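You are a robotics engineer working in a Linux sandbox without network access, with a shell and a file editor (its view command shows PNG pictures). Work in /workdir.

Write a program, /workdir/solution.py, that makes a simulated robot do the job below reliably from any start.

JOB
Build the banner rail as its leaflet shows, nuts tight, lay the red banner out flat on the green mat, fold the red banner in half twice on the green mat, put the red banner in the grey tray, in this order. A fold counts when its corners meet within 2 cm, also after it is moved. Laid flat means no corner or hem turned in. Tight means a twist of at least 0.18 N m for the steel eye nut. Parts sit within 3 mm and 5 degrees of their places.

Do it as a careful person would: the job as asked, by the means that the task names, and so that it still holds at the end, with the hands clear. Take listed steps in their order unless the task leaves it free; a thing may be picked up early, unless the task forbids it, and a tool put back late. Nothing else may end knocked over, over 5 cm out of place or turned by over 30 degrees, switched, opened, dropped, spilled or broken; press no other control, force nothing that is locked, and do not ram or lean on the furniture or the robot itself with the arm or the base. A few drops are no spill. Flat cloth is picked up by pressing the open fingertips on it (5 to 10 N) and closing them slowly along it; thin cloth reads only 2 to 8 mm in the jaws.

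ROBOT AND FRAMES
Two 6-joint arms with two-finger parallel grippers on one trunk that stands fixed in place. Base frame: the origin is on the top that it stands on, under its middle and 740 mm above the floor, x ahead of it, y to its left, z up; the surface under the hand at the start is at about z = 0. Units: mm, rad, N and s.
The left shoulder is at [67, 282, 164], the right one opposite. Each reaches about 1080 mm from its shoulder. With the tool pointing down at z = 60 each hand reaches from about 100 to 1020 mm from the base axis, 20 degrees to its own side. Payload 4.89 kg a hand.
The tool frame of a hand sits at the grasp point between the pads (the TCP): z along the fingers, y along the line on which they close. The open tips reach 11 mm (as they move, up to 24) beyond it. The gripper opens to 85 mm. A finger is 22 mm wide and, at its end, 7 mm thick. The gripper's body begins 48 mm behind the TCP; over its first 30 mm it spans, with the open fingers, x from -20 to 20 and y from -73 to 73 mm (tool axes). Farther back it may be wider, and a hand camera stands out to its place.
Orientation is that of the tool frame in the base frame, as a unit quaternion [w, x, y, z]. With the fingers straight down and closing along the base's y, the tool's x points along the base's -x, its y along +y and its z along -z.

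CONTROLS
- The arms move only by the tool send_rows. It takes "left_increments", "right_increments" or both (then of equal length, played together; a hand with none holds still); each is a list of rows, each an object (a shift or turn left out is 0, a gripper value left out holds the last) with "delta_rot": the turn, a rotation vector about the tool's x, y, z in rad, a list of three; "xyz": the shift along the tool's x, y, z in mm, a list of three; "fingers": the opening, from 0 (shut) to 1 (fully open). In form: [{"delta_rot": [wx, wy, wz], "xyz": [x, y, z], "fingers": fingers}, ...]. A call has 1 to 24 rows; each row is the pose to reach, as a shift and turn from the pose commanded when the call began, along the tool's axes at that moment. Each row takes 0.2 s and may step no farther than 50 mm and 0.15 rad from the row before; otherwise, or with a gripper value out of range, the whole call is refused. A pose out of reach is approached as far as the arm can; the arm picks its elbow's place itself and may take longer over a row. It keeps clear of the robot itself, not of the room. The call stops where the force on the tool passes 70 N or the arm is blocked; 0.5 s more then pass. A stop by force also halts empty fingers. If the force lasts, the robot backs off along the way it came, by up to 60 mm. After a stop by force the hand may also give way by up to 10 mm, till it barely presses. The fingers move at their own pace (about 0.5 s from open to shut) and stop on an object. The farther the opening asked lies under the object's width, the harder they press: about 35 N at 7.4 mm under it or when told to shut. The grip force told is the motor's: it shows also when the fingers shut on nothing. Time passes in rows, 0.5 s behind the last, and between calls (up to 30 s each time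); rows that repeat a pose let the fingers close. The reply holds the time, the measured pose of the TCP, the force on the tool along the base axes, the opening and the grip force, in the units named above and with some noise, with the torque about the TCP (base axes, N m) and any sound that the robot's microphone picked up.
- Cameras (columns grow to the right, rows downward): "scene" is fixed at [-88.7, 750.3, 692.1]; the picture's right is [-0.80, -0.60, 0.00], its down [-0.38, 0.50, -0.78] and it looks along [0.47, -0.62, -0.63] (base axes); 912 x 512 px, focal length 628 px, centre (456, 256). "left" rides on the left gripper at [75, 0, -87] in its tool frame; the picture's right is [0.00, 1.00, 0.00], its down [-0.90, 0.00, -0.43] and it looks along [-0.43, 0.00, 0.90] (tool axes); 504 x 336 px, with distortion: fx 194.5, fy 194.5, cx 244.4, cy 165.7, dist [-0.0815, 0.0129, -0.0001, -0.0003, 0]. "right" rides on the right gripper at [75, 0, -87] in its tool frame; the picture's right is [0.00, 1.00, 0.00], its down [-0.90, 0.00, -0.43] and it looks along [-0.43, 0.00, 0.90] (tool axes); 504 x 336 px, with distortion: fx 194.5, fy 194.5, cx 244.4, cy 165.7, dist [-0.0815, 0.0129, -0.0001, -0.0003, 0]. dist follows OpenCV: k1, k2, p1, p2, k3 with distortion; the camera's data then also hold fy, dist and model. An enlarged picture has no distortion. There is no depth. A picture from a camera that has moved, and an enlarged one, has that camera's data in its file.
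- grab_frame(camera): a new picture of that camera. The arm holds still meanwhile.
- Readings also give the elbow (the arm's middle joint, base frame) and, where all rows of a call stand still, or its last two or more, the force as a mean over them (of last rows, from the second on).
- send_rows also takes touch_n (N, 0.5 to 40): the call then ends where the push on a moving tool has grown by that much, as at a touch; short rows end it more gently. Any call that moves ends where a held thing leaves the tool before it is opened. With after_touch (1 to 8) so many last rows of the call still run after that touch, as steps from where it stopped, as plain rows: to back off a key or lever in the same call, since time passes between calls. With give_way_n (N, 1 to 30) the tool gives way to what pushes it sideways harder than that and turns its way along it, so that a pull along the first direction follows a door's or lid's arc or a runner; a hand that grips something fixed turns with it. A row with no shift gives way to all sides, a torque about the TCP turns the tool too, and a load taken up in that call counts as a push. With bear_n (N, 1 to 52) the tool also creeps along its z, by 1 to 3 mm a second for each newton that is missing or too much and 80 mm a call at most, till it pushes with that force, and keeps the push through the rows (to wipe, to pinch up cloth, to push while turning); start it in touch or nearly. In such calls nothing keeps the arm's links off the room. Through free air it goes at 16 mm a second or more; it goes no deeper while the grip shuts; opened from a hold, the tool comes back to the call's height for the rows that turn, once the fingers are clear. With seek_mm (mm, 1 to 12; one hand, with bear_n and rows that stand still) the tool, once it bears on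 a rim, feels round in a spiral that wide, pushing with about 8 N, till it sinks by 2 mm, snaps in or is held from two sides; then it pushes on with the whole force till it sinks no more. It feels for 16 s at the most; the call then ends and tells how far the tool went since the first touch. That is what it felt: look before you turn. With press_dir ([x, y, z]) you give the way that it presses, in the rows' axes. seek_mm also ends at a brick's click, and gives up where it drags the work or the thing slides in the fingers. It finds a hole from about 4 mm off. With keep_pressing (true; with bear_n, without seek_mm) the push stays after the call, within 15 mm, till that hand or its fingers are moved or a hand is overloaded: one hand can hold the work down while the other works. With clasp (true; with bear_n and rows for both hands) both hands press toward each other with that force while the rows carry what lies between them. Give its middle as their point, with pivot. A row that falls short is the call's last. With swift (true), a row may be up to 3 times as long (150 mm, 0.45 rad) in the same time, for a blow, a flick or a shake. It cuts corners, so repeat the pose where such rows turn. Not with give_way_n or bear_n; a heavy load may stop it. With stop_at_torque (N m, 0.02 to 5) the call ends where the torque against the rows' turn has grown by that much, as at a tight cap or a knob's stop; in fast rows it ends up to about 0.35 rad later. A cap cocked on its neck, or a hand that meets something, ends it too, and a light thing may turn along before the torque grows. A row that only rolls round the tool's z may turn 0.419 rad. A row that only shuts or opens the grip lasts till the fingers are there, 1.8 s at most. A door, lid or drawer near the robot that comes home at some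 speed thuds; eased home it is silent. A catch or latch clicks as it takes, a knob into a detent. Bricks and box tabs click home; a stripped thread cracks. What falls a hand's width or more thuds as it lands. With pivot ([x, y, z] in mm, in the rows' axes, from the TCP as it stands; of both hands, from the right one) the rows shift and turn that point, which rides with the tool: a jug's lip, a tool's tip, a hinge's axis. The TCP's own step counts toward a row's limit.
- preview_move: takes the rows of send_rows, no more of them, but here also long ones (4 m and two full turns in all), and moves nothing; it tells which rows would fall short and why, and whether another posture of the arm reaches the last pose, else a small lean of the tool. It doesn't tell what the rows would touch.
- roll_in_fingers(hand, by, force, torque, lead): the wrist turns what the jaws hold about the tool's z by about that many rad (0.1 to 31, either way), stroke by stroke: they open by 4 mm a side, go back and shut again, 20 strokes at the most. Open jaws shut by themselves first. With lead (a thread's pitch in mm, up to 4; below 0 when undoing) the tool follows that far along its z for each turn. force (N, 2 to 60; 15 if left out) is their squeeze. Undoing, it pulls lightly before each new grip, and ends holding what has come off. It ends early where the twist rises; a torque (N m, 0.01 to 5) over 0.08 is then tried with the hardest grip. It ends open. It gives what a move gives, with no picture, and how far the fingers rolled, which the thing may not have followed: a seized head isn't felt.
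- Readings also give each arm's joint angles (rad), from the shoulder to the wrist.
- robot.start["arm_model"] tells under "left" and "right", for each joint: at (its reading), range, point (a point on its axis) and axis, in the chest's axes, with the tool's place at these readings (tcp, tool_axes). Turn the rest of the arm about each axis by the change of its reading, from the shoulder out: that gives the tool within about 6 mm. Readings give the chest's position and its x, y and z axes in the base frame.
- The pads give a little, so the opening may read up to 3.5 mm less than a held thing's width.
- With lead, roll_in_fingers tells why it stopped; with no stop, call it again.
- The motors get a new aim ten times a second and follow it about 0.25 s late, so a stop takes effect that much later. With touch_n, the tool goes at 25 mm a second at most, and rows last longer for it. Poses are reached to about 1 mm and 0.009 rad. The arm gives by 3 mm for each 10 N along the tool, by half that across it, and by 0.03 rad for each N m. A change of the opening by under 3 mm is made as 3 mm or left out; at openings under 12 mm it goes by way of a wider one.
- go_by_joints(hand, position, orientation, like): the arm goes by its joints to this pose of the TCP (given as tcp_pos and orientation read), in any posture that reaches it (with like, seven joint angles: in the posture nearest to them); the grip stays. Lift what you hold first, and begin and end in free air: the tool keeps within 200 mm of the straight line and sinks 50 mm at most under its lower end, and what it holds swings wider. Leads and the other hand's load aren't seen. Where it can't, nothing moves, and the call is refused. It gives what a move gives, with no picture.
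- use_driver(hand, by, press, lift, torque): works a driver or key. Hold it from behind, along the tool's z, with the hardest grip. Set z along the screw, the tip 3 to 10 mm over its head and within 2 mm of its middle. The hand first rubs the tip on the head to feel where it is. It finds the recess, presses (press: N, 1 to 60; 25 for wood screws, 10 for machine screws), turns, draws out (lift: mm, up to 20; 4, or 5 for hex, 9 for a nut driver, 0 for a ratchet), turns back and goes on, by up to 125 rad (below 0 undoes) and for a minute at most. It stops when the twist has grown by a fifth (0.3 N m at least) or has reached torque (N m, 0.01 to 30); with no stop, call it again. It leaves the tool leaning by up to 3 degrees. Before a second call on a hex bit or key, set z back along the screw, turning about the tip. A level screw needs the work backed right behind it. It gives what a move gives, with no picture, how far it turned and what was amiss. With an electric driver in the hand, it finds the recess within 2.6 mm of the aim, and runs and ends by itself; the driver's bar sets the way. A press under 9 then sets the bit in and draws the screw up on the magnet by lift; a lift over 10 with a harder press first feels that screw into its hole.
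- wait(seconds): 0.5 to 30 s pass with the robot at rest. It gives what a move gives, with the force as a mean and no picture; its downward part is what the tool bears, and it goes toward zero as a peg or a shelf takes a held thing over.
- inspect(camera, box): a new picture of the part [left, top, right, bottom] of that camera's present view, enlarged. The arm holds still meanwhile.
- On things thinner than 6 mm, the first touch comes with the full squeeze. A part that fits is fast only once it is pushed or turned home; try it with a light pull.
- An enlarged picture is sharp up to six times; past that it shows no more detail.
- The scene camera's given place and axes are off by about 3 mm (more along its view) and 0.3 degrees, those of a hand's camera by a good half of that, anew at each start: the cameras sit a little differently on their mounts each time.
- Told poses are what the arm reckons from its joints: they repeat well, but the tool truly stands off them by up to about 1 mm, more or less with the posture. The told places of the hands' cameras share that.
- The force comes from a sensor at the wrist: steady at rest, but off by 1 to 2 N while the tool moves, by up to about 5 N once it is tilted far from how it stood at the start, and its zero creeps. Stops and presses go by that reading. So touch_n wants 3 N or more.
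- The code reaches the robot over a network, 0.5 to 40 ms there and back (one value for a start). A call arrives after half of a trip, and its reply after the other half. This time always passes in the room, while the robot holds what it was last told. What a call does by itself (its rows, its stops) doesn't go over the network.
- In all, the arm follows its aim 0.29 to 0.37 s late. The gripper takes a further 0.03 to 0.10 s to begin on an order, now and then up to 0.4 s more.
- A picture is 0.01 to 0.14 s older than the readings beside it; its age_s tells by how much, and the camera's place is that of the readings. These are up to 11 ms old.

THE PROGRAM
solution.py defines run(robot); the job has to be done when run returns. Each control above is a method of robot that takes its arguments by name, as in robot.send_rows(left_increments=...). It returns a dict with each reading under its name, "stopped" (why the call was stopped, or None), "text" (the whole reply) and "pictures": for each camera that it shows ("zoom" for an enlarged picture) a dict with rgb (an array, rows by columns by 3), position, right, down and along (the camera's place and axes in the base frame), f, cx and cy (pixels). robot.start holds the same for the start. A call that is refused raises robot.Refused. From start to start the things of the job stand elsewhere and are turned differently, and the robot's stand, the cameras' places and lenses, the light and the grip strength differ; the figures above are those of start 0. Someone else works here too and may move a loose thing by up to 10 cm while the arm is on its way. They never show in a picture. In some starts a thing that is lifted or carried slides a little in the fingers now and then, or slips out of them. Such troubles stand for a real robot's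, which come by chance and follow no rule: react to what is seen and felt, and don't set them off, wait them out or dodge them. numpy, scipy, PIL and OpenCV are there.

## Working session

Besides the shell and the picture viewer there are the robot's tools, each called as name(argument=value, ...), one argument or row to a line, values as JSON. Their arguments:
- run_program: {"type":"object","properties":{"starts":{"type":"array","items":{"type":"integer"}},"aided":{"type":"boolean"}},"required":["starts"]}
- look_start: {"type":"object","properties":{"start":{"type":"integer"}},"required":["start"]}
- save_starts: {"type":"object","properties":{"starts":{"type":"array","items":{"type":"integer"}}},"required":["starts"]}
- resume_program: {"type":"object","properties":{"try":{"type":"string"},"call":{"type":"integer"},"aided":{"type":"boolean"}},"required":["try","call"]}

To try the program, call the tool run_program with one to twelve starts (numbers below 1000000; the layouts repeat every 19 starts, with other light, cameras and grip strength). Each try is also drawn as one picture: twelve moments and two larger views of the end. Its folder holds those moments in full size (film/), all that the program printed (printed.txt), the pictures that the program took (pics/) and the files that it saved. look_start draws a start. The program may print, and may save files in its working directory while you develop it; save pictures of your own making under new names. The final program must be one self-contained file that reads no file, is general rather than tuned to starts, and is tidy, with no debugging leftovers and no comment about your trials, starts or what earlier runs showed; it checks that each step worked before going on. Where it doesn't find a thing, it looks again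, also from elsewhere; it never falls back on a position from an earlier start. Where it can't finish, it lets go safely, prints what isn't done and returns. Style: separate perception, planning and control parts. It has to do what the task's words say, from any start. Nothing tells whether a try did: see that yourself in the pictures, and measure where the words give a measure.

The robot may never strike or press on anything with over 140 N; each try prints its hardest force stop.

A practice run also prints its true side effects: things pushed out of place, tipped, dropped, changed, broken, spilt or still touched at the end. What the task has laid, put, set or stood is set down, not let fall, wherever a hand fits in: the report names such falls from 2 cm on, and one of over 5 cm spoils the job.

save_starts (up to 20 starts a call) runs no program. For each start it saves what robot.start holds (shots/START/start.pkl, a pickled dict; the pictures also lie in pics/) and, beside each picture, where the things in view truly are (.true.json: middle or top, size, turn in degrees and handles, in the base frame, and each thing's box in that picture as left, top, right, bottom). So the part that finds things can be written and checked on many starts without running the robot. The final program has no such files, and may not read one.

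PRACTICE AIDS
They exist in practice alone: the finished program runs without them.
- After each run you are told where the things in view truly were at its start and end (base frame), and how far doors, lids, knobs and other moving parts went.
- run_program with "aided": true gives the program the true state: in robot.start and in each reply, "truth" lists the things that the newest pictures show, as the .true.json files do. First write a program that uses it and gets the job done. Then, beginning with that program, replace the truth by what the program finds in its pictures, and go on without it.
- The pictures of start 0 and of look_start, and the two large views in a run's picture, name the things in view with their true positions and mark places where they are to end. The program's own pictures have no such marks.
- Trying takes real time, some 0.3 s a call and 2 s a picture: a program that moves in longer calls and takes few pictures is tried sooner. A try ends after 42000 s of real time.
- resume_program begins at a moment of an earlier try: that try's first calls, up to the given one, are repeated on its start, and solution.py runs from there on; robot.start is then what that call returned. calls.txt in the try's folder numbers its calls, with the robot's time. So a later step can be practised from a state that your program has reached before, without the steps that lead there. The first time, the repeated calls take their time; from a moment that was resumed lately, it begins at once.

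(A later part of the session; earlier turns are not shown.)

```bash
cd /workdir && cat src/70_cloth.py
```

```text
# ======================================================================================
# Control: handling cloth
# ======================================================================================

SURVEY_HALF = vec(200, 340)
LOOKOUTS = ((400, -480), (250, -100), (480, 100))


class Fingers:
    """Looks at the banner, pinches it up, carries it, lets it go and slides it."""

    def __init__(self, arms, eyes, scene):
        self.arms, self.eyes, self.scene = arms, eyes, scene

    def standby(self, hand):
        return at_height(on_mat(self.scene.mat, 30, SIDE[hand] * 440), 280), tool(ahead_of(self.scene.mat))

    def look_over(self, xy, height=370.0):
        """Takes the right hand high above a place, and the left one out of its way."""
        arms, mat = self.arms, self.scene.mat
        away = xy - ARM_BASE["right"]
        xy = ARM_BASE["right"] + unit(away) * np.clip(norm(away), 290, 750)
        if arms.position("left")[1] < xy[1] + 120 or norm(arms.position("left") - arms.position("right")) < 300:
            aside = aloft("right", at_height(on_mat(mat, -60, -190), 230), ahead_of(mat))
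            arms.travel({"left": self.standby("left"), "right": aside}, 140, opening=44)
        arms.travel({"left": self.standby("left"), "right": (at_height(xy, height), tool(ahead_of(mat)))}, 140, opening=44)

    def survey(self):
        """The banner as the right hand sees it from above."""
        mat = self.scene.mat
        self.look_over(on_mat(mat, -20, 0))
        cloth = find_cloth(self.eyes.area("right", mat.xy, SURVEY_HALF), mat, mat.xy, SURVEY_HALF)
        if cloth and not cloth.cut_off:
            return cloth
        for lookout in (None,) + LOOKOUTS:
            if lookout:
                self.look_over(vec(*lookout))
            cloth = find_cloth(self.eyes.whole("right"), mat, mat.xy, vec(400, 700), 2.5)
            if cloth:
                self.look_over(vec(cloth.centre[0] + 30, min(cloth.centre[1], mat.xy[1] + 120)))
                return find_cloth(self.eyes.area("right", cloth.centre, 290), mat, cloth.centre, 290) or cloth
        raise Failed("the banner is not to be seen")

    def tips(self, hand):
        position, axes = self.arms.aim[hand]
        return position + TIP_REACH * axes[:, 2]

    def holds(self, hand):
        return self.arms.width(hand) > 0.4

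    def carry(self, stages, **options):
        """Follows stages with cloth in the hands that they name."""
        self.arms.follow(stages, **options)
        for hand in HANDS:
            goals = [stage[hand][0] for stage in stages if hand in stage]
            if goals and not self.holds(hand):
                raise Mishap(f"the banner slipped out of the {hand} hand")
            if goals:
                self.arms.expect_at(hand, goals[-1], 15.0)

    def rise(self, hands, height, step=30):
        self.arms.follow([{hand: (self.arms.position(hand) + height * UP,) for hand in hands}], step=step)

    def come_down(self, touches, cloth, thickness):
        """Brings the open fingertips just above the cloth, once it is seen to lie where it lay."""
        over, low = {}, {}
        for touch in touches:
            axes = touch.axes
            contact = at_height(touch.spot, MAT_TOP) - finger_reach(touch.opening) * axes[:, 2]
            back = (thickness + 11 * abs(axes[2, 0])) / -axes[2, 2]
            over[touch.hand], low[touch.hand] = (contact - 80 * axes[:, 2], axes), (contact - back * axes[:, 2],)
        idle = other(touches[0].hand)
        if idle not in over and self.arms.width(idle) > 20:
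            over[idle] = self.standby(idle)
        self.arms.travel(over, 130, opening=touches[0].opening)
        if cloth:
            self.expect_unmoved(touches[-1], cloth, 1.5 * thickness)
        self.arms.follow([low], step=30)

    def expect_unmoved(self, touch, cloth, slack):
        """Compares what a hand sees round its spot with the cloth as it was seen before."""
        near = find_cloth(self.eyes.area(touch.hand, touch.spot, 100), self.scene.mat, touch.spot, 100, 2.0)
        if near:
            depths = cloth.depth(near.plan.xy[near.plan.seen])
            if np.mean(np.where(near.mask[near.plan.seen], depths < -slack, depths > slack)) < 0.06:
                return
        raise Mishap("the banner is no longer where it was seen")

    def press(self, strokes, force, gap):
        """Presses on the cloth, gap below the fingertips, and runs {hand: [(level shift, opening)]} on it."""
        tracks = {}
        for hand, stroke in strokes.items():
            position, axes = self.arms.aim[hand]
            tracks[hand] = [(position, axes, None)] * (3 + math.ceil(gap / 3)) + [
                (position + at_height(shift, 0), axes, opening) for shift, opening in stroke]
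        self.arms.play(tracks, bear_n=force)

    def pinch(self, pinches, cloth, thickness, least=0.4):
        """Pinches the cloth up a little; puts it back and says so if a hand has nothing, or the last too little."""
        self.come_down(pinches, cloth, thickness)
        count, strokes = max(3, round(pinches[0].opening / 15)), {}
        for pinch in pinches:
            shares = [0] * (pinch.lead > 0) + [k / count for k in range(1, count + 1)] + [1]
            strokes[pinch.hand] = [(pinch.inward * (pinch.lead + share * pinch.drift * pinch.opening / 2),
                                    pinch.opening * (1 - share)) for share in shares]
        self.press(strokes, 7.0, thickness)
        self.rise(strokes, 25, 13)
        caught = all(map(self.holds, strokes)) and self.arms.width(pinches[-1].hand) > least
        if not caught:
            self.rise(strokes, -20, 20)
            self.unpinch(pinches)
        return caught

    def unpinch(self, pinches, extra=0.0):
        """Sets the fingertips down and spreads the ridge between them, the outer one going further by extra."""
        self.press({pinch.hand: [(-pinch.inward * share * (pinch.drift * pinch.opening / 2 + extra), pinch.opening * share)
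                                 for share in (1 / 3, 2 / 3, 1, 1)] for pinch in pinches}, 5.0, 6.0)
        self.rise([pinch.hand for pinch in pinches], 60)

    def draw_off(self, stage):
        """Eases the jaws and takes them off the cloth by way of a stage, which lays the held ridge down."""
        self.arms.follow([{hand: (None, None, 18) for hand in stage}, stage,
                          {hand: (position + 50 * UP,) for hand, (position, _) in stage.items()}], step=25)

    def slide(self, slides, cloth=None):
        """Presses on the banner and moves it over the mat."""
        self.come_down(slides, cloth, 6.0)
        count = int(np.clip(math.ceil(max(norm(slide.shift) for slide in slides) / 12), 2, 18))
        self.press({slide.hand: [(slide.shift * k / count, None) for k in range(1, count + 1)] for slide in slides}, 8.0, 6.0)
        self.rise([slide.hand for slide in slides], 40)

    def recover(self):
        """After a mishap: lays what is still held on the mat, and draws the hands up and out."""
        arms, mat = self.arms, self.scene.mat
        holding = [hand for hand in HANDS if 0.4 < arms.width(hand) < 16]
        if holding:
            spread = 130 if len(holding) > 1 else 190
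            yaws = {hand: split_yaw(arms.aim[hand][1])[0] for hand in holding}
            lift = {hand: aloft(hand, at_height(self.tips(hand), max(self.tips(hand)[2], 110)), yaws[hand]) for hand in holding}
            over, down = ({hand: aloft(hand, at_height(on_mat(mat, 30, SIDE[hand] * spread), height), yaws[hand])
                           for hand in holding} for height in (110, 22))
            arms.follow([lift, over, down], step=40)
        arms.follow([{hand: (None, None, 44) for hand in HANDS}])
        clear = {}
        for hand in HANDS:
            position = arms.position(hand)
            away = position[:2] - ARM_BASE[hand]
            clear[hand] = (at_height(ARM_BASE[hand] + unit(away) * max(norm(away), 270), max(position[2], 130)),)
        arms.follow([clear])


class Spreader:
    """Opens the banner.

    Hung from one corner it trails the opposite one. Laid by these two it shows a third, which has a
    long hem in common with the first; laid by that hem it opens. What is left is slid out.
    """

    def __init__(self, arms, eyes, scene, fingers):
        self.arms, self.eyes, self.scene, self.fingers = arms, eyes, scene, fingers
        self.misses, self.hem_lays, self.held_side, self.slides, self.pulled_side = 0, 0, 0.0, 0, None

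    def improve(self, sheet):
        """Takes one step toward a flat banner."""
        if not (self.smooth(sheet) or self.by_hem(sheet.cloth)):
            self.by_corners(sheet.cloth)

    def smooth(self, sheet):
        """Opens a corner that is turned under, or pulls out slack; tells whether the banner was fit for it."""
        if self.slides >= 6 or not sheet.is_open():
            return False
        self.slides += 1
        if max(sheet.gaps) >= EAR_GAP and self.slides % 3:
            slides = scrape_slides(sheet, int(np.argmax(sheet.gaps)), self.scene)
            if slides:
                self.fingers.slide(slides[:1], sheet.cloth)
                self.fingers.slide(slides[1:])
                return True
        self.pulled_side, slides = stretch_slides(sheet, self.scene, self.pulled_side)
        if slides:
            self.fingers.slide(slides, sheet.cloth)
        return bool(slides)

    def pinch(self, pinches, cloth, thickness):
        caught = self.fingers.pinch(pinches, cloth, thickness)
        self.misses = 0 if caught else self.misses + 1
        if not caught:
            raise Mishap("the fingers did not get the banner")

    def by_hem(self, cloth):
        """Lays the banner by the ends of a long hem; tells whether it had one worth taking."""
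        if self.misses > 1 or self.hem_lays >= (3 if cloth.area > 0.85 * BANNER_SIZE.prod() else 1):
            return False
        for a, b, side in sorted(long_hems(cloth, self.scene.mat), key=lambda hem: (2 * self.held_side + 1) * hem[2]):
            pinches = [leg_pinch(hand, cloth, tip, [leg_toward(tip, partner.xy, 0.9)], self.scene, 6 * self.misses)
                       for hand, tip, partner in (("left", a, b), ("right", b, a))]
            if all(pinches) and (side != self.held_side or cloth.area > 0.9 * BANNER_SIZE.prod()):
                self.pinch(pinches, cloth, 7)
                self.hem_lays += 1
                self.lay_by_hem(pinches, side)
                return True
        return False

    def by_corners(self, cloth):
        """Hangs the banner from its likeliest corner, lays it by a diagonal and, if it can, goes on to a hem."""
        first, front = self.take_first_corner(cloth)
        self.hem_lays, self.held_side = 0, 0.0
        self.draw_out(first, cloth.centre)
        second = self.take_opposite_corner()
        if second is None:
            return self.let_go_of(first)
        self.lay([second, first], 1, 215, (-150, 120), 440, 0)
        self.fingers.unpinch([second], 20)
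        third = self.take_next_corner(first, front)
        if third is None:
            return self.fingers.unpinch([first], 20)
        self.lay_by_hem([third, first], -1)

    def take_first_corner(self, cloth):
        """Returns the right hand's pinch and the face that it holds."""
        options = corner_pinches(cloth, self.scene)[:2]
        if self.misses >= len(options):
            options += filter(lambda option: option[0], [(heap_pinch("right", cloth, self.scene), None)])
        if not options:
            return self.fetch_back(cloth)
        pinch, front = options[self.misses % len(options)]
        self.pinch([pinch], cloth, 14)
        return pinch, front

    def fetch_back(self, cloth):
        """Has the left hand take a banner that lies beyond the right one's reach; it is then laid on the mat."""
        pinch = heap_pinch("left", cloth, self.scene)
        if pinch is None:
            raise Failed("the banner lies out of reach")
        self.pinch([pinch], cloth, 14)
        raise Mishap("the banner lay beyond the right hand's reach")

    def draw_out(self, pinch, middle):
        """Lifts the banner until it hangs free, and draws it along the mat as it comes down."""
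        mat = self.scene.mat
        change, top = pinch.turn_to_partner(mat), on_mat(mat, 0, 220)
        stages = [{"right": aloft("right", at_height(xy, height), pinch.yaw - change * share)}
                  for xy, height, share in ((middle, 200, 2 / 3), ((middle + top) / 2, 400, 1 / 3), (top, 490, 0))]
        self.fingers.carry(stages[:2] + [{**stages[2], "rows": 5}, {"rows": 3}], step=60, swing=0.3)
        self.fingers.carry([{"right": aloft("right", at_height(on_mat(mat, 0, left), height), pinch.yaw)}
                            for left, height in ((195, 470), (-30, 270), (-240, 75))], step=45)

    def let_go_of(self, pinch):
        self.arms.follow([{"right": aloft("right", at_height(self.fingers.tips("right"), 18), pinch.yaw)},
                          {"right": (None, None, 44), "rows": 2}], step=30)

    def look_from_left(self, middle, half):
        mat = self.scene.mat
        self.arms.travel({"left": (at_height(on_mat(mat, -25, 120), 310), tool(ahead_of(mat)))}, 200, opening=44)
        if not self.fingers.holds("right"):
            raise Mishap("the banner slipped out of the right hand")
        return find_cloth(self.eyes.area("left", middle, half), mat, middle, half)

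    def take_opposite_corner(self):
        """Pinches the trailing end with the left hand."""
        held = self.fingers.tips("right")
        for attempt in range(3):
            cloth = self.look_from_left(on_mat(self.scene.mat, 0, 110), vec(170, 230))
            tips = [tip for tip in (cloth.tips() if cloth else []) if norm(tip.xy - held[:2]) > 270]
            if not tips:
                return None
            tip = max(tips, key=lambda tip: norm(tip.xy - held[:2]) + 12 * cornerness(tip))
            toward = unit(held[:2] - tip.xy)
            legs = sorted(tip.legs, key=lambda leg: -min(leg.length, 80) - 20 * leg.along @ toward)
            pinch = leg_pinch("left", cloth, tip, legs, self.scene, 6 * attempt)
            if pinch and self.fingers.pinch([pinch], cloth, 9):
                pinch.pull_along(toward)
                return pinch
        return None

    def take_next_corner(self, first, front):
        """Pinches, with the left hand, a corner on top that has a long hem in common with the right hand's."""
        mat, held = self.scene.mat, self.fingers.tips("right")[:2]
        for attempt in range(2):
            cloth = self.look_from_left(on_mat(mat, -10, 40), vec(190, 260))
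            tips = [tip for tip in (cloth.tips() if cloth else []) if 330 < norm(tip.xy - held) < 445
                    and (held - tip.xy) @ direction(ahead_of(mat)) > 100 and leg_toward(tip, held, 0.85)]
            tip = max(tips, key=cornerness, default=None)
            if tip is None or cornerness(tip) < 0 or tip.front != front:
                return None
            pinch = leg_pinch("left", cloth, tip, [leg_toward(tip, held, 0.85)], self.scene, 6 * attempt)
            if pinch and self.fingers.pinch([pinch], cloth, 7):
                first.slant = math.pi / 2 * round(first.slant / (math.pi / 2) + 0.5)
                return pinch
        return None

    def lay_by_hem(self, pinches, side):
        self.held_side, self.slides = side, 0
        self.lay(pinches, side, 250, (-165, 140) if side > 0 else (185, -108), 375, 45)
        self.fingers.unpinch(pinches, 20)

    def abreast(self, pinches, ahead, left, gap, height):
        """A stage with both hands side by side over the mat."""
        spots = {hand: on_mat(self.scene.mat, ahead, left + SIDE[hand] * gap / 2) for hand in HANDS}
        return {pinch.hand: aloft(pinch.hand, at_height(spots[pinch.hand], height), pinch.yaw) for pinch in pinches}

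    def tauten(self, stage_for, gap, longest):
        """Widens the gap between the hands until the cloth pulls; returns the gap."""
        arms, way = self.arms, at_height(self.scene.mat.basis[0], 0)
        slack = arms.force("right") - arms.force("left")
        while gap < longest:
            pull = (arms.force("right") - arms.force("left") - slack) @ way / 2
            if pull > 0.9:
                return gap - min(10.0, 2 * pull)
            gap = min(longest, gap + (20 if pull < 0.4 else 10))
            self.fingers.carry([stage_for(gap), {}, {}])
        return gap

    def lay(self, pinches, way, depth, course, longest, left):
        """Lifts the banner by two pinches until it hangs by depth, and draws it over the mat as it comes down."""
        mat, (start, end) = self.scene.mat, course
        tips = {hand: self.fingers.tips(hand) for hand in HANDS}
        gap = min(longest, norm(tips["left"] - tips["right"]))
        changes = {pinch.hand: pinch.turn_to_partner(mat) for pinch in pinches}
        stages = []
        for share, height in ((0.3, 0.5 * depth), (0.65, 0.9 * depth), (1.0, depth + 45)):
            stages.append({})
            for pinch in pinches:
                goal = on_mat(mat, start, left + SIDE[pinch.hand] * gap / 2)
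                xy = goal + (1 - share) * (tips[pinch.hand][:2] - goal)
                yaw = pinch.yaw - (1 - share) * changes[pinch.hand]
                stages[-1][pinch.hand] = aloft(pinch.hand, at_height(xy, height), yaw)
        self.fingers.carry(stages + [{"rows": 3}], step=45)
        gap = self.tauten(lambda gap: self.abreast(pinches, start, left, gap, depth + 45), gap, longest)
        stages = [self.abreast(pinches, start + way * ahead, left, gap - 8 * (height < 50), height)
                  for ahead, height in descent(depth, abs(end - start))]
        last = {"rows": 2}
        for pinch in pinches:
            spot = on_mat(mat, end, left + SIDE[pinch.hand] * (gap / 2 - 20))
            axes = stance(pinch.hand, [spot, spot - pinch.inward * 42], pinch.yaw, pinch.opening, self.scene)
            axes = aloft(pinch.hand, at_height(spot, 0), pinch.yaw)[1] if axes is None else axes
            last[pinch.hand] = by_tips(at_height(spot, MAT_TOP + 7 + 11 * abs(axes[2, 0])), axes)
        self.fingers.carry(stages + [last], step=42)


class Folder:
    """Folds the banner by lifting it at the line of the fold and drawing it down over the mat."""

    FOLD_OPENING = 56

    def __init__(self, arms, scene, fingers):
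        self.arms, self.scene, self.fingers = arms, scene, fingers
        self.misses = 0

    def held_at(self, pinches, middle, height, way, tilt):
        """A stage with the held line square to the way, and the hands leaning that way by tilt."""
        line = pinches[0].spot - pinches[1].spot
        turned, stage = wrap(heading(across(way)) - heading(line), math.pi), {}
        for pinch in pinches:
            spot = middle + direction(heading(line) + turned) * SIDE[pinch.hand] * norm(line) / 2
            axes = leaned(turn(UP * turned) @ pinch.axes, heading(way), tilt)
            stage[pinch.hand] = in_reach(pinch.hand, at_height(spot, height), axes)
        return stage

    def take(self, pinches, cloth, thickness, least):
        caught = self.fingers.pinch(pinches, cloth, thickness, least if self.misses < 2 else 0.4)
        self.misses = 0 if caught else self.misses + 1
        if not caught:
            raise Mishap("the fingers did not get all layers of the banner")

    def drape(self, pinches, way, depth, start, end):
        """Lets the banner hang from the held line, and draws it along from start to end as it comes down."""
        stages = [{pinch.hand: (self.arms.aim[pinch.hand][0] + UP * 0.5 * depth,) for pinch in pinches},
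                  self.held_at(pinches, start, depth + 24, way, 0.3)]
        stages += [self.held_at(pinches, start + unit(end - start) * ahead, height, way, tilt)
                   for (ahead, height), tilt in zip(descent(depth, norm(end - start)), (0.35, 0.35, 0.35, 0.6))]
        self.fingers.carry(stages + [self.held_at(pinches, end, 12, way, 0.6)], step=30)
        self.fingers.draw_off(self.held_at(pinches, end + 35 * way, 28, way, 0.6))

    def first_fold(self, sheet):
        """Halves the long sides; tells whether the line of the fold was in reach."""
        mat, (far_left, near_left, near_right, far_right) = self.scene.mat, sheet.corners
        ends = [(far_left + far_right) / 2, (near_left + near_right) / 2]
        pinches = fold_pinches(ends, (14, 14), (0.1, -0.1), 50, self.scene)
        if pinches:
            self.take(pinches, sheet.cloth, 6, 0.4)
            self.drape(pinches, mat.basis[0], 200, on_mat(mat, 5, -115), on_mat(mat, 5, 160))
        return bool(pinches)

    def second_fold(self, sheet):
        """Halves it the other way; the hems land beyond the mat, whose edge opens any that turn under."""
        mat, (far_left, near_left, near_right, far_right) = self.scene.mat, sheet.corners
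        ends = [(far_left + near_left) / 2, (far_right + near_right) / 2]
        pinches = fold_pinches(ends, (20, 22 + 5 * self.misses), (-0.2, -0.2), self.FOLD_OPENING, self.scene)
        if pinches:
            self.take(pinches, sheet.cloth, 10, 3.1)
            self.drape(pinches, -direction(ahead_of(mat)), 120, on_mat(mat, 225, -60), on_mat(mat, 5, -10))
        return bool(pinches)


class Stower:
    """Draws the folded banner by its last fold over the tray's rim and lays it down inside."""

    GRIP = (56, 10)

    def __init__(self, arms, eyes, scene, fingers):
        self.arms, self.eyes, self.scene, self.fingers = arms, eyes, scene, fingers

    def find_tray(self):
        scene = self.scene
        for guess in [scene.tray or beside(scene.mat)] + [Box(xy, ahead_of(scene.mat), TRAY_SIZE) for xy in LOOKOUTS]:
            self.fingers.look_over(guess.xy + (40, 0), 340)
            scene.tray = find_tray(self.eyes.whole("right"), guess, vec(240, 200))
            if scene.tray:
                return
        raise Failed("the grey tray was not found")

    def stow(self, sheet):
        """Tells whether the folded banner was in reach."""
        fingers, scene = self.fingers, self.scene
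        self.find_tray()
        pinch = spine_pinch(sheet, scene, *self.GRIP)
        if pinch is None:
            return False
        if not fingers.pinch([pinch], sheet.cloth, 14):
            raise Mishap("the fingers did not get the folded banner")

        def held_at(xy, height, share=1.0):
            yaw = pinch.yaw + share * wrap(heading(scene.tray.basis[1]) - heading(pinch.inward))
            return {"right": aloft("right", at_height(xy, height), yaw)}

        here, before = fingers.tips("right")[:2], scene.tray.point(0, TRAY_SIZE[1] / 2 + 55)
        if scene.tray.outside(here) > 110:
            aside = here + across(-pinch.inward) * 70 * (pinch.inward @ scene.tray.basis[1] < 0.7) - pinch.inward * 15
            fingers.carry([held_at(aside, 40, 0.35), held_at((aside + before) / 2, 48, 0.8), held_at(before, 62)], step=30)
        else:
            fingers.carry([held_at(here, 62)], step=30)
        scene.tray = find_tray(self.eyes.whole("right"), scene.tray, 120) or scene.tray
        course = [(side, height) for side, height in ((166, 62), (100, 70), (30, 55), (-45, 22), (-45, 16))
                  if side <= scene.tray.local(fingers.tips("right"))[1] + 20 or side < 0]
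        fingers.carry([held_at(scene.tray.point(0, side), height) for side, height in course], step=25)
        fingers.draw_off(held_at(scene.tray.point(0, -65), 34))
        return True

    def survey(self):
        """The banner in the tray, or None if it is not seen there."""
        tray = self.scene.tray
        self.fingers.look_over(tray.xy + (50, 0), 300)
        view = self.eyes.area("right", tray.xy, 200)
        tray = self.scene.tray = find_tray(view, tray, 60) or tray
        cloth = find_cloth(view, self.scene.mat, tray.xy, 200, z=TRAY_FLOOR + 5)
        return cloth if cloth and not cloth.cut_off else None


class BannerJob:
    """Looks at the banner again and again, and does what its state calls for."""

    LEFT_TO_DO = ("laying the banner flat", "folding it", "folding it", "putting it in the tray")

    def __init__(self, arms, eyes, scene):
        self.scene, self.fingers = scene, Fingers(arms, eyes, scene)
        self.spreader = Spreader(arms, eyes, scene, self.fingers)
        self.folder = Folder(arms, scene, self.fingers)
        self.stower = Stower(arms, eyes, scene, self.fingers)
        self.stage = 0  # seen so far, in this order: 1 flat, 2 halved, 3 quartered

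    def do(self):
        for _ in range(45):
            try:
                if self.step():
                    return
            except Mishap as mishap:
                print("trying again:", mishap)
                self.fingers.recover()
        raise Failed(self.LEFT_TO_DO[self.stage] + " did not succeed")

    def step(self):
        """Tells whether the banner lies folded in the tray afterwards."""
        mat = self.scene.mat
        sheet = Sheet(self.fingers.survey(), mat)
        on_the_mat = sheet.lies_on(mat, 8)
        if sheet.is_quartered() and (self.stage == 3 or self.stage == 2 and on_the_mat):
            self.stage = 3
            if self.stower.stow(sheet):
                return self.is_stowed()
        elif sheet.is_halved() and (self.stage == 2 or self.stage == 1 and on_the_mat):
            self.stage = 2
            if self.folder.second_fold(sheet):
                return False
        elif sheet.is_flat() and on_the_mat:
            self.stage = 1
            if self.folder.first_fold(sheet):
                return False
        self.stage = 0
        self.spreader.improve(sheet)
        return False

    def is_stowed(self):
        cloth = self.stower.survey()
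        sheet = cloth and Sheet(cloth, self.scene.tray)
        return bool(sheet) and sheet.is_quartered() and sheet.lies_on(self.scene.tray, 0)
```

```bash
cd /workdir && cat src/30_banner.py src/45_pinches.py
```

```text
# ======================================================================================
# Perception: the banner
# ======================================================================================

BANNER_SIZE, BANNER_TOP = vec(434, 275), 4.5
OUTLINE_STEP = 2.0
EAR_GAP = 8.5
BORDER_INSET = 17.0
# Stretches of the outline (from, to, allowed miss) in which a straight edge is sought beside a tip.
EDGE_FITS = ((8, 80, 2.6), (26, 90, 2.2), (8, 80, 4.0), (8, 54, 2.2), (6, 34, 2.0))
BLUNT_FITS = ((26, 90, 2.6), (44, 108, 2.6))

# An edge that leaves a tip: its direction, its normal into the cloth, how far it runs straight,
# and whether the border printed on the banner's front runs beside it.
Leg = namedtuple("Leg", "along normal length bordered")
# A place where the outline juts out. If it has two straight legs, xy is where they meet and gap how far
# the cloth stays from there. The first leg lies clockwise of the second; front tells which face is up.
Tip = namedtuple("Tip", "xy angle inward legs gap front")


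def redness(rgb):
    logs = np.log(rgb.astype(np.float32) + 4)
    return logs[..., 0] - logs[..., 1]


def fit_line(points):
    """A point on the best line, its direction from the first point to the last, and the worst miss."""
    middle = points.mean(0)
    along = np.linalg.svd(points - middle, full_matrices=False)[2][0]
    along = along * np.sign(along @ (points[-1] - points[0]))
    return middle, along, float(np.abs((points - middle) @ across(along)).max())


def meet(a, u, b, v):
    return a + u * ((b - a) @ across(v)) / (u @ across(v))


class Cloth:
    """The banner seen from above: its mask in a plan and its outline, counterclockwise."""

    def __init__(self, plan, mask):
        self.plan, self.mask, self.redness = plan, mask, redness(plan.rgb)
        green = plan.seen & (plan.colours()[0] < -0.4)
        self.front_redness = (np.median(self.redness[green]) if green.sum() > 100 else -0.4) + 1.41
        self.area, self.centre = mask.sum() * plan.pitch ** 2, plan.xy[mask].mean(0)
        self.cut_off = bool((morph(mask, cv2.MORPH_DILATE, 2) & ~np.pad(plan.seen[1:-1, 1:-1], 1)).any())
        self.depths = (ndimage.distance_transform_edt(mask) - ndimage.distance_transform_edt(~mask)) * plan.pitch
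        ring = max(cv2.findContours(mask.astype(np.uint8), cv2.RETR_EXTERNAL, cv2.CHAIN_APPROX_NONE)[0], key=len)
        ring = ndimage.gaussian_filter1d(plan.point(ring[::-1, 0]), 1.0, axis=0, mode="wrap")
        lengths = np.r_[0, np.cumsum(np.linalg.norm(np.diff(ring, axis=0), axis=1))]
        marks = np.arange(0, lengths[-1], OUTLINE_STEP)
        self.outline = np.stack([np.interp(marks, lengths, ring[:, k]) for k in (0, 1)], 1)

    def depth(self, points):
        """How far the points lie within the outline; below 0 outside."""
        return self.sample(self.depths, np.atleast_2d(points))

    def stretch(self, index, start, end):
        """The outline from start to end millimetres on from a point of it."""
        steps = np.arange(start, end + np.sign(end - start), np.sign(end - start) * OUTLINE_STEP) / OUTLINE_STEP
        return self.outline[(index + steps.astype(int)) % len(self.outline)]

    def sample(self, image, points):
        return ndimage.map_coordinates(image, np.moveaxis(self.plan.pixel(points), -1, 0)[::-1], order=1, mode="nearest")

    def straight_run(self, index, way, fits):
        """A point on the straight edge that leaves a point of the outline, its direction and its length."""
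        for start, end, slack in fits:
            point, along, miss = fit_line(self.stretch(index, way * start, way * end))
            if miss < slack:
                return point, along, end
        return point, along, 0

    def leg(self, xy, along, normal, length):
        steps = np.arange(26, np.clip(length, 34, 64), 3.0)[:, None, None]
        insets = (BORDER_INSET + np.arange(-5, 6, 1.0))[None, :, None]
        paleness = -self.sample(self.redness, xy + along * steps + normal * insets)
        beside = -self.sample(self.redness, xy + along * steps[:, 0] + normal * 7)
        return Leg(along, normal, length, bool(np.mean(paleness.max(1) - beside > 0.3) > 0.7))

    def tip_at(self, index):
        xy, gap = self.outline[index], 0.0
        close, beyond = ([self.straight_run(index, way, fits) for way in (1, -1)] for fits in (EDGE_FITS, BLUNT_FITS))
        for runs, skew, farthest in ((close, 0.3, 32), ((close[0], beyond[1]), 0.25, 45), ((beyond[0], close[1]), 0.25, 45),
                                     (close, 0.6, 32)):
            (a, u, length_u), (b, v, length_v) = runs
            angle = (heading(v) - heading(u)) % (2 * math.pi)
            if min(length_u, length_v) > 0 and abs(angle - math.pi / 2) < skew and norm(meet(a, u, b, v) - xy) < farthest:
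                xy = meet(a, u, b, v)
                gap = self.distance_to(xy)
                break
        near = self.mask & (np.linalg.norm(self.plan.xy - xy, axis=-1) < 60 + gap)
        legs = (self.leg(xy, u, across(u), length_u), self.leg(xy, v, -across(v), length_v))
        front = np.percentile(self.redness[near & (self.depths > 1)], 65) > self.front_redness
        return Tip(xy, angle, unit(self.plan.xy[near].mean(0) - xy), legs, gap, bool(front))

    def tips(self):
        back, ahead = (np.roll(self.outline, shift, 0) - self.outline for shift in (13, -13))
        angles = (np.arctan2(back[:, 1], back[:, 0]) - np.arctan2(ahead[:, 1], ahead[:, 0])) % (2 * math.pi)
        sharpest = (angles == ndimage.minimum_filter1d(angles, 33, mode="wrap")) & (angles < 2.6)
        tips = []
        for tip in sorted(map(self.tip_at, np.flatnonzero(sharpest)), key=cornerness, reverse=True):
            if all(norm(tip.xy - better.xy) > 15 for better in tips):
                tips.append(tip)
        return tips

    def distance_to(self, xy):
        return float(np.linalg.norm(self.outline - xy, axis=1).min())

    def handedness(self, tip):
        """1 if a long hem seems to leave a tip as its second leg, -1 if as its first, else 0."""
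        steps = np.arange(50, 470, 10.0)
        first, second = (10 * np.cumprod(self.depth(tip.xy + 12 * leg.normal + steps[:, None] * leg.along) > -0.06 * steps).sum()
                         for leg in tip.legs)
        return int(np.sign(second - first)) if max(first, second) > 280 else 0


def cornerness(tip):
    """How surely a tip is one of the banner's own corners, lying open: above 2 it can be trusted."""
    shorter, longer = sorted(leg.length for leg in tip.legs)
    borders = sum(leg.bordered for leg in tip.legs)
    score = 1.0 + min(shorter, 60) / 40 - (longer < 54) - tip.gap / 25 - max(0.0, abs(tip.angle - math.pi / 2) - 0.12) / 0.2
    return max(score, -1.0) + ((-2.0, -1.0, 2.0)[borders] if tip.front or borders else 0.0)


def find_cloth(view, mat, centre, half, pitch=1.5, z=BANNER_TOP):
    """The banner within half of centre, or None."""
    plan = Plan(view, centre, half, z, pitch)
    red = plan.seen & (plan.colours()[0] > 0.3)
    on_mat = plan.seen & (mat.outside(plan.xy) < -4) & (redness(cv2.GaussianBlur(plan.rgb, (0, 0), 0.7)) > 0.0)
    mask = morph(red, cv2.MORPH_CLOSE, 4 / pitch) | (on_mat & morph(red, cv2.MORPH_DILATE, 30 / pitch))
    mask = largest(ndimage.binary_fill_holes(morph(mask, cv2.MORPH_OPEN, 1)))
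    return Cloth(plan, mask) if mask.sum() * pitch ** 2 > 600 else None


class Sheet:
    """Four straight edges fitted to a cloth: corners far left, near left, near right and far right.

    Side k ends at corner k. A corner's gap is the cloth missing there, a side's dent how much it wavers.
    """

    def __init__(self, cloth, mat):
        box = box_round(cloth.plan, cloth.mask)
        frame = Box(box.xy, mat.angle + wrap(box.angle - mat.angle, math.pi / 2), (0, 0))
        local, self.cloth, self.dents, lines = frame.local(cloth.outline), cloth, [], []
        half = np.ptp(local, axis=0) / 2
        for axis, sign in ((1, -1), (0, 1), (1, 1), (0, -1)):
            along, out = local[:, 1 - axis], sign * local[:, axis]
            edge = (out > 0.3 * half[axis]) & (np.abs(along) < max(half[1 - axis] - 32, 0.5 * half[1 - axis]))
            points = cloth.outline[edge if edge.sum() > 5 else out > 0].astype(np.float32)
            dx, dy, x, y = cv2.fitLine(points, cv2.DIST_HUBER, 2.0, 0.01, 0.01).ravel()
            lines.append((vec(x, y), vec(dx, dy)))
            self.dents.append(float(np.ptp((points - (x, y)) @ vec(-dy, dx))))
        self.corners = np.array([meet(*lines[k], *lines[(k + 1) % 4]) for k in range(4)])
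        self.gaps = [self.gap_at(corner) for corner in self.corners]
        self.sides = np.linalg.norm(np.roll(self.corners, 1, 0) - self.corners, axis=1)
        self.skew = abs(norm(self.corners[0] - self.corners[2]) - norm(self.corners[1] - self.corners[3]))

    def gap_at(self, corner):
        cloth = self.cloth
        tip = cloth.tip_at(np.linalg.norm(cloth.outline - corner - 20 * unit(corner - cloth.centre), axis=1).argmin())
        return min(cloth.distance_to(corner), tip.gap or math.inf)

    def matches(self, size, slack, gap, dent):
        """Whether it is a rectangle of this size (far side first), within these limits."""
        return (np.abs(self.sides - np.tile(size, 2)).max() < slack and self.skew < 2 * slack
                and max(self.gaps) < gap and max(self.dents) < dent)

    def lies_on(self, box, margin=4.0):
        return box.outside(self.corners).max() < margin

    def is_open(self):
        return self.matches(BANNER_SIZE, 42, 27, 26)

    def is_flat(self):
        return self.matches(BANNER_SIZE, 14, EAR_GAP, 14)

    def is_halved(self):
        return self.matches(BANNER_SIZE * (0.5, 1) + 1, 13, 12, 14)

    def is_quartered(self):
        size = BANNER_SIZE / 2 + (2, 0)
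        return self.matches(size, 17, 16, 16) or self.matches(size[::-1], 17, 16, 16)


# ======================================================================================
# Perception: the tray
# ======================================================================================

TRAY_SIZE, TRAY_RIM, TRAY_FLOOR = vec(322, 222), 36.0, 4.0


def beside(mat):
    """Where the search for the tray begins."""
    return Box(mat.point(-430), mat.angle - math.pi / 2, TRAY_SIZE)


def find_tray(view, guess, half):
    """The tray within half of a guessed one, or None; what the picture leaves open stays as guessed."""
    plan = Plan(view, guess.xy, half + 220, TRAY_RIM, 4.0)
    hues, grey, light = plan.colours()
    plain = np.abs(hues) < 0.25
    known = view.shows(view.project(np.dstack([plan.xy, np.full(hues.shape, TRAY_RIM)])), past_fingers=True)
    tray, ground = plain & (grey > 0.6) & (light > -0.15), (hues < -0.4) | (plain & (grey < 0.35) & (light > -0.6))
    evidence = (known * (1.0 * tray - ground)).astype(np.float32)
    cut = np.ceil(np.ones(2) * half / plan.pitch).astype(int)
    best = (-math.inf,)
    for turned in np.arange(-0.7, 0.71, 0.035):
        box = Box(guess.xy, guess.angle + turned, TRAY_SIZE)
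        edges = [at_height(box.point(*(TRAY_SIZE / 2 - inset) * (i, j)), z)
                 for i in (-1, 1) for j in (-1, 1) for inset, z in ((0, TRAY_RIM), (6, 0.0))]
        pattern = cv2.fillConvexPoly(np.zeros(hues.shape, np.float32), cv2.convexHull(plan.cast(edges)), 1)
        scores = cv2.matchTemplate(evidence, pattern[cut[1]:-cut[1], cut[0]:-cut[0]], cv2.TM_CCORR)
        shifts = (np.stack(np.meshgrid(*map(np.arange, scores.shape[::-1])), -1) - cut) * plan.pitch
        scores = scores - 1.5 * np.linalg.norm(shifts, axis=-1) - 150 * abs(turned)
        best = max(best, (scores.max(), turned, *((peak(scores) - cut) * plan.pitch)))
    found = Box(guess.xy + best[2:], guess.angle + best[1], TRAY_SIZE)
    within = evidence[found.outside(plan.xy) < 0]
    return found if (within > 0).sum() > 0.2 * within.size and (within < 0).sum() < 0.06 * within.size else None

# ======================================================================================
# Planning: where to pinch the banner and how to bring it down
# ======================================================================================

TIP_REACH = finger_reach(0)
NEAREST_REACH = 195.0
SIDE = {"left": 1.0, "right": -1.0}


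class Pinch:
    """Where open jaws are set on the cloth; inward runs from the outer finger to the inner one.

    The hand first moves inward by lead, and as the jaws close by drift times half the opening: with 1 the
    inner finger stays put. The cloth that is to be pulled taut leaves the jaws at the angle slant from inward.
    """

    def __init__(self, hand, spot, inward, yaw, axes, opening, drift):
        self.hand, self.spot, self.inward, self.yaw, self.axes = hand, np.asarray(spot, float), inward, yaw, axes
        self.opening, self.drift, self.lead, self.slant = opening, drift, 0.0, 0.0

    def pull_along(self, way):
        self.slant = wrap(heading(way) - heading(self.inward))

    def turn_to_partner(self, mat):
        """Turns so that the pull runs along the mat toward the other hand; returns the angle turned by."""
        change = wrap(ahead_of(mat) - self.slant) - self.yaw
        self.yaw, self.inward = self.yaw + change, direction(heading(self.inward) + change)
        return change


def on_mat(mat, ahead, left):
    return mat.point(left, -ahead)


def ahead_of(mat):
    return mat.angle - math.pi / 2


def by_tips(tips, axes):
    """The pose at which the shut fingertips are at this point."""
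    return tips - TIP_REACH * axes[:, 2], axes


def in_reach(hand, tips, axes):
    """A pose in the air; near its own base the hand has to lean away from it."""
    away = heading(tips[:2] - ARM_BASE[hand])
    for lean in np.arange(0, 0.9, 0.02):
        pose = by_tips(tips, leaned(axes, away, lean))
        if norm((pose[0] - WRIST_TO_TCP * pose[1][:, 2])[:2] - ARM_BASE[hand]) > 278:
            break
    return pose


def aloft(hand, tips, yaw):
    return in_reach(hand, tips, tool(yaw))


def stance(hand, spots, yaw, opening, scene, lean=0.0):
    """Axes with which both fingertips can stand on each spot, leaning as little off lean as can be; or None."""
    for change in (0, 0.12, -0.12, 0.24, -0.24, 0.36, -0.36, 0.48, -0.48, 0.6, -0.6):
        poses = [by_tips(at_height(spot, MAT_TOP), tool(yaw, lean + change)) for spot in spots]
        if all(reach_margin(hand, *pose) > 4 and norm(pose[0][:2] - ARM_BASE[hand]) > NEAREST_REACH
               and scene.hand_room(*pose, opening) > 8 and abs(wrist_roll(hand, *pose)) < 2.9 for pose in poses):
            return poses[0][1]
    return None


def pinch_at(hand, spot, inward, scene, opening=44.0, drift=1.0):
    """A pinch whose inner finger is the one that normally faces the other hand, or None if out of reach."""
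    for way in heading(inward) + vec(0, 0.13, -0.13, 0.26, -0.26):
        yaw = way + SIDE[hand] * math.pi / 2
        axes = stance(hand, [spot, spot + direction(way) * drift * opening / 2], yaw, opening, scene)
        if axes is not None:
            facing = arm_heading(hand, at_height(spot, 0), axes)
            return Pinch(hand, spot, direction(way), facing + wrap(yaw - facing), axes, opening, drift)
    return None


def leg_pinch(hand, cloth, tip, legs, scene, further=0.0):
    """A pinch that closes along a hem beside a tip, on the first of these legs that is in reach."""
    for leg in legs:
        spot = tip.xy + leg.along * (40 + further + np.clip(1.4 * tip.gap - 20, 0, 25)) + leg.normal * 10
        depth = np.mean(cloth.depth([spot + leg.along * step for step in (-10, 0, 26)]))
        pinch = pinch_at(hand, spot + leg.normal * np.clip(10 - depth, -6, 8), leg.along, scene)
        if pinch:
            return pinch
    return None


def corner_pinches(cloth, scene):
    """Pinches for the right hand, each with the face that it holds; the likeliest right-handed corner first."""
    options = []
    for tip in cloth.tips():
        pinch = leg_pinch("right", cloth, tip, [leg for leg in tip.legs[::-1] if leg.length > 0], scene)
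        if pinch:
            pinch.pull_along(tip.inward)
            jut = min(norm(tip.xy - cloth.centre), 170)
            options.append((cornerness(tip) + jut / 25 + 2 * cloth.handedness(tip), pinch, tip.front))
    return [option[1:] for option in sorted(options, key=lambda option: -option[0])]


def heap_pinch(hand, cloth, scene):
    """A wide pinch as near to the middle of the cloth as is in reach, or None."""
    depths = np.where(cloth.mask, cloth.depths, 0)
    while depths.max() > 8:
        spot = cloth.plan.xy[np.unravel_index(depths.argmax(), depths.shape)]
        for angle in (1.6, 0.8, 2.4, 0.0, 3.1):
            pinch = pinch_at(hand, spot, direction(angle), scene, 70.0, 0.0)
            if pinch:
                return pinch
        depths[np.linalg.norm(cloth.plan.xy - spot, axis=-1) < 35] = 0
    return None


def leg_toward(tip, point, agreement):
    """The straight edge of a tip that runs toward a point, or None."""
    leg = max(tip.legs, key=lambda leg: leg.along @ (point - tip.xy))
    return leg if leg.length >= 54 and leg.along @ unit(point - tip.xy) > agreement else None


def long_hems(cloth, mat):
    """Pairs of corners, left and right, with a long hem between them, each with the side it lies on (1: far)."""
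    corners, hems = [tip for tip in cloth.tips() if cornerness(tip) > 0.8], []
    for a in corners:
        for b in corners:
            span = b.xy - a.xy
            if -span @ mat.basis[0] > 0.6 * norm(span) and -40 < norm(span) - BANNER_SIZE[0] < 25:
                legs = leg_toward(a, b.xy, 0.93), leg_toward(b, a.xy, 0.93)
                if all(legs) and legs[0].normal @ legs[1].normal > 0:
                    hems.append((a, b, -np.sign(legs[0].normal @ across(span))))
    return hems


def descent(depth, run):
    """How far on and how high the fingertips go to draw out cloth that hangs by depth, its hem trailing at once."""
    return [(0.0, depth + 14), (18.0, depth - 4), (50.0, depth - 24), (run - 22, 28.0)]


def fold_pinches(ends, insets, leans, opening, scene):
    """Pinches at both ends of a line, closing across it; all but the opening are given for left and right."""
    pinches = []
    for hand, end, opposite, inset, lean in zip(HANDS, ends, ends[::-1], insets, leans):
        inward = unit(opposite - end)
        yaw = heading(inward if lean < 0 else -inward)
        axes = stance(hand, [end + inward * inset], yaw, opening, scene, lean)
        if axes is None:
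            return None
        pinches.append(Pinch(hand, end + inward * inset, across(inward), yaw, axes, opening, 0.0))
    return pinches


def spine_pinch(sheet, scene, opening=56.0, lead=10.0):
    """A pinch over the middle of the last fold, which faces the robot or the right; None if out of reach."""
    ends = max(((sheet.corners[k - 1], sheet.corners[k]) for k in range(4) if sheet.sides[k] > sheet.sides.mean()),
               key=lambda ends: across(ends[1] - ends[0]).sum())
    inward = across(unit(ends[1] - ends[0]))
    pinch = pinch_at("right", np.mean(ends, 0) + inward * (opening / 2 - lead - 3), inward, scene, opening)
    if pinch:
        pinch.lead = lead
    return pinch


# ======================================================================================
# Planning: sliding the open banner over the mat
# ======================================================================================

# Fingertips that press on the cloth at spot and move by shift.
Slide = namedtuple("Slide", "hand spot shift axes opening")


def slide_between(hands, start, end, scene, opening=30.0):
    """A slide for the first of these hands that reaches both places, or None."""
    for hand in hands:
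        for yaw in ahead_of(scene.mat) - SIDE[hand] * vec(0, 1.57, 0.8, -0.8, -1.57):
            axes = stance(hand, [start, end], yaw, opening, scene)
            if axes is not None:
                return Slide(hand, start, end - start, axes, opening)
    return None


def scrape_slides(sheet, index, scene):
    """Two slides that take a corner which is turned under out past the mat's edge and back, so that it catches there."""
    corner, ear = sheet.corners[index], 1.41 * sheet.gaps[index]
    hands = HANDS if index < 2 else HANDS[::-1]
    for behind, beside in ((index ^ 1, 3 - index), (3 - index, index ^ 1)):
        out, inward = unit(corner - sheet.corners[behind]), unit(sheet.corners[beside] - corner)
        steps = np.arange(0, 200, 2.0)
        track = corner + steps[:, None] * out
        past, free = scene.mat.outside(track), np.logical_and.accumulate(scene.ground_room(track) > -4)
        usable = free & (past > ear + 8) & (past < ear + 22)
        if usable.any():
            shift = out * steps[usable].max()
            near, far = corner - out * (ear + 30) + inward * 40, sheet.corners[behind] + shift + out * 45 + inward * 35
            slides = [slide_between(hands, near, near + shift, scene), slide_between(hands, far, far - shift - 5 * out, scene)]
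            if all(slides):
                return slides
    return None


def stretch_slides(sheet, scene, avoid):
    """The side to pull, and slides for both hands that draw it out from the opposite one and keep all on the mat."""
    options = []
    for side in range(4):
        a, b, c, d = np.roll(sheet.corners, 1 - side, 0)
        along, (length, depth) = unit(c - d), np.roll(BANNER_SIZE, side)
        out = -across(along)
        for pull in range(6, 140, 12):
            ends = [(c + d) / 2 + out * (pull + depth) + along * way * length / 2 for way in (-1, 1)]
            overhang = scene.mat.outside(ends + [c + out * pull, d + out * pull]).max()
            cost = (abs(norm(c - d) - length) + sheet.dents[side - 2] + 3 * max(0.0, overhang + 6) + 0.1 * pull
                    + 10 * (side % 2) + 15 * (side == avoid))
            insets = [26 * (along - out), -26 * (along + out)]
            moves = [(corner + inset, end + inset) for corner, end, inset in zip((a, b), ends, insets)]
            options.append((cost, side, sorted(moves, key=lambda move: -move[0] @ (0.5, 1))))
    for _, side, moves in sorted(options, key=lambda option: option[0])[:20]:
        slides = [slide_between([hand], *move, scene) for hand, move in zip(HANDS, moves)]
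        if all(slides):
            return side, slides
    return None, None
```

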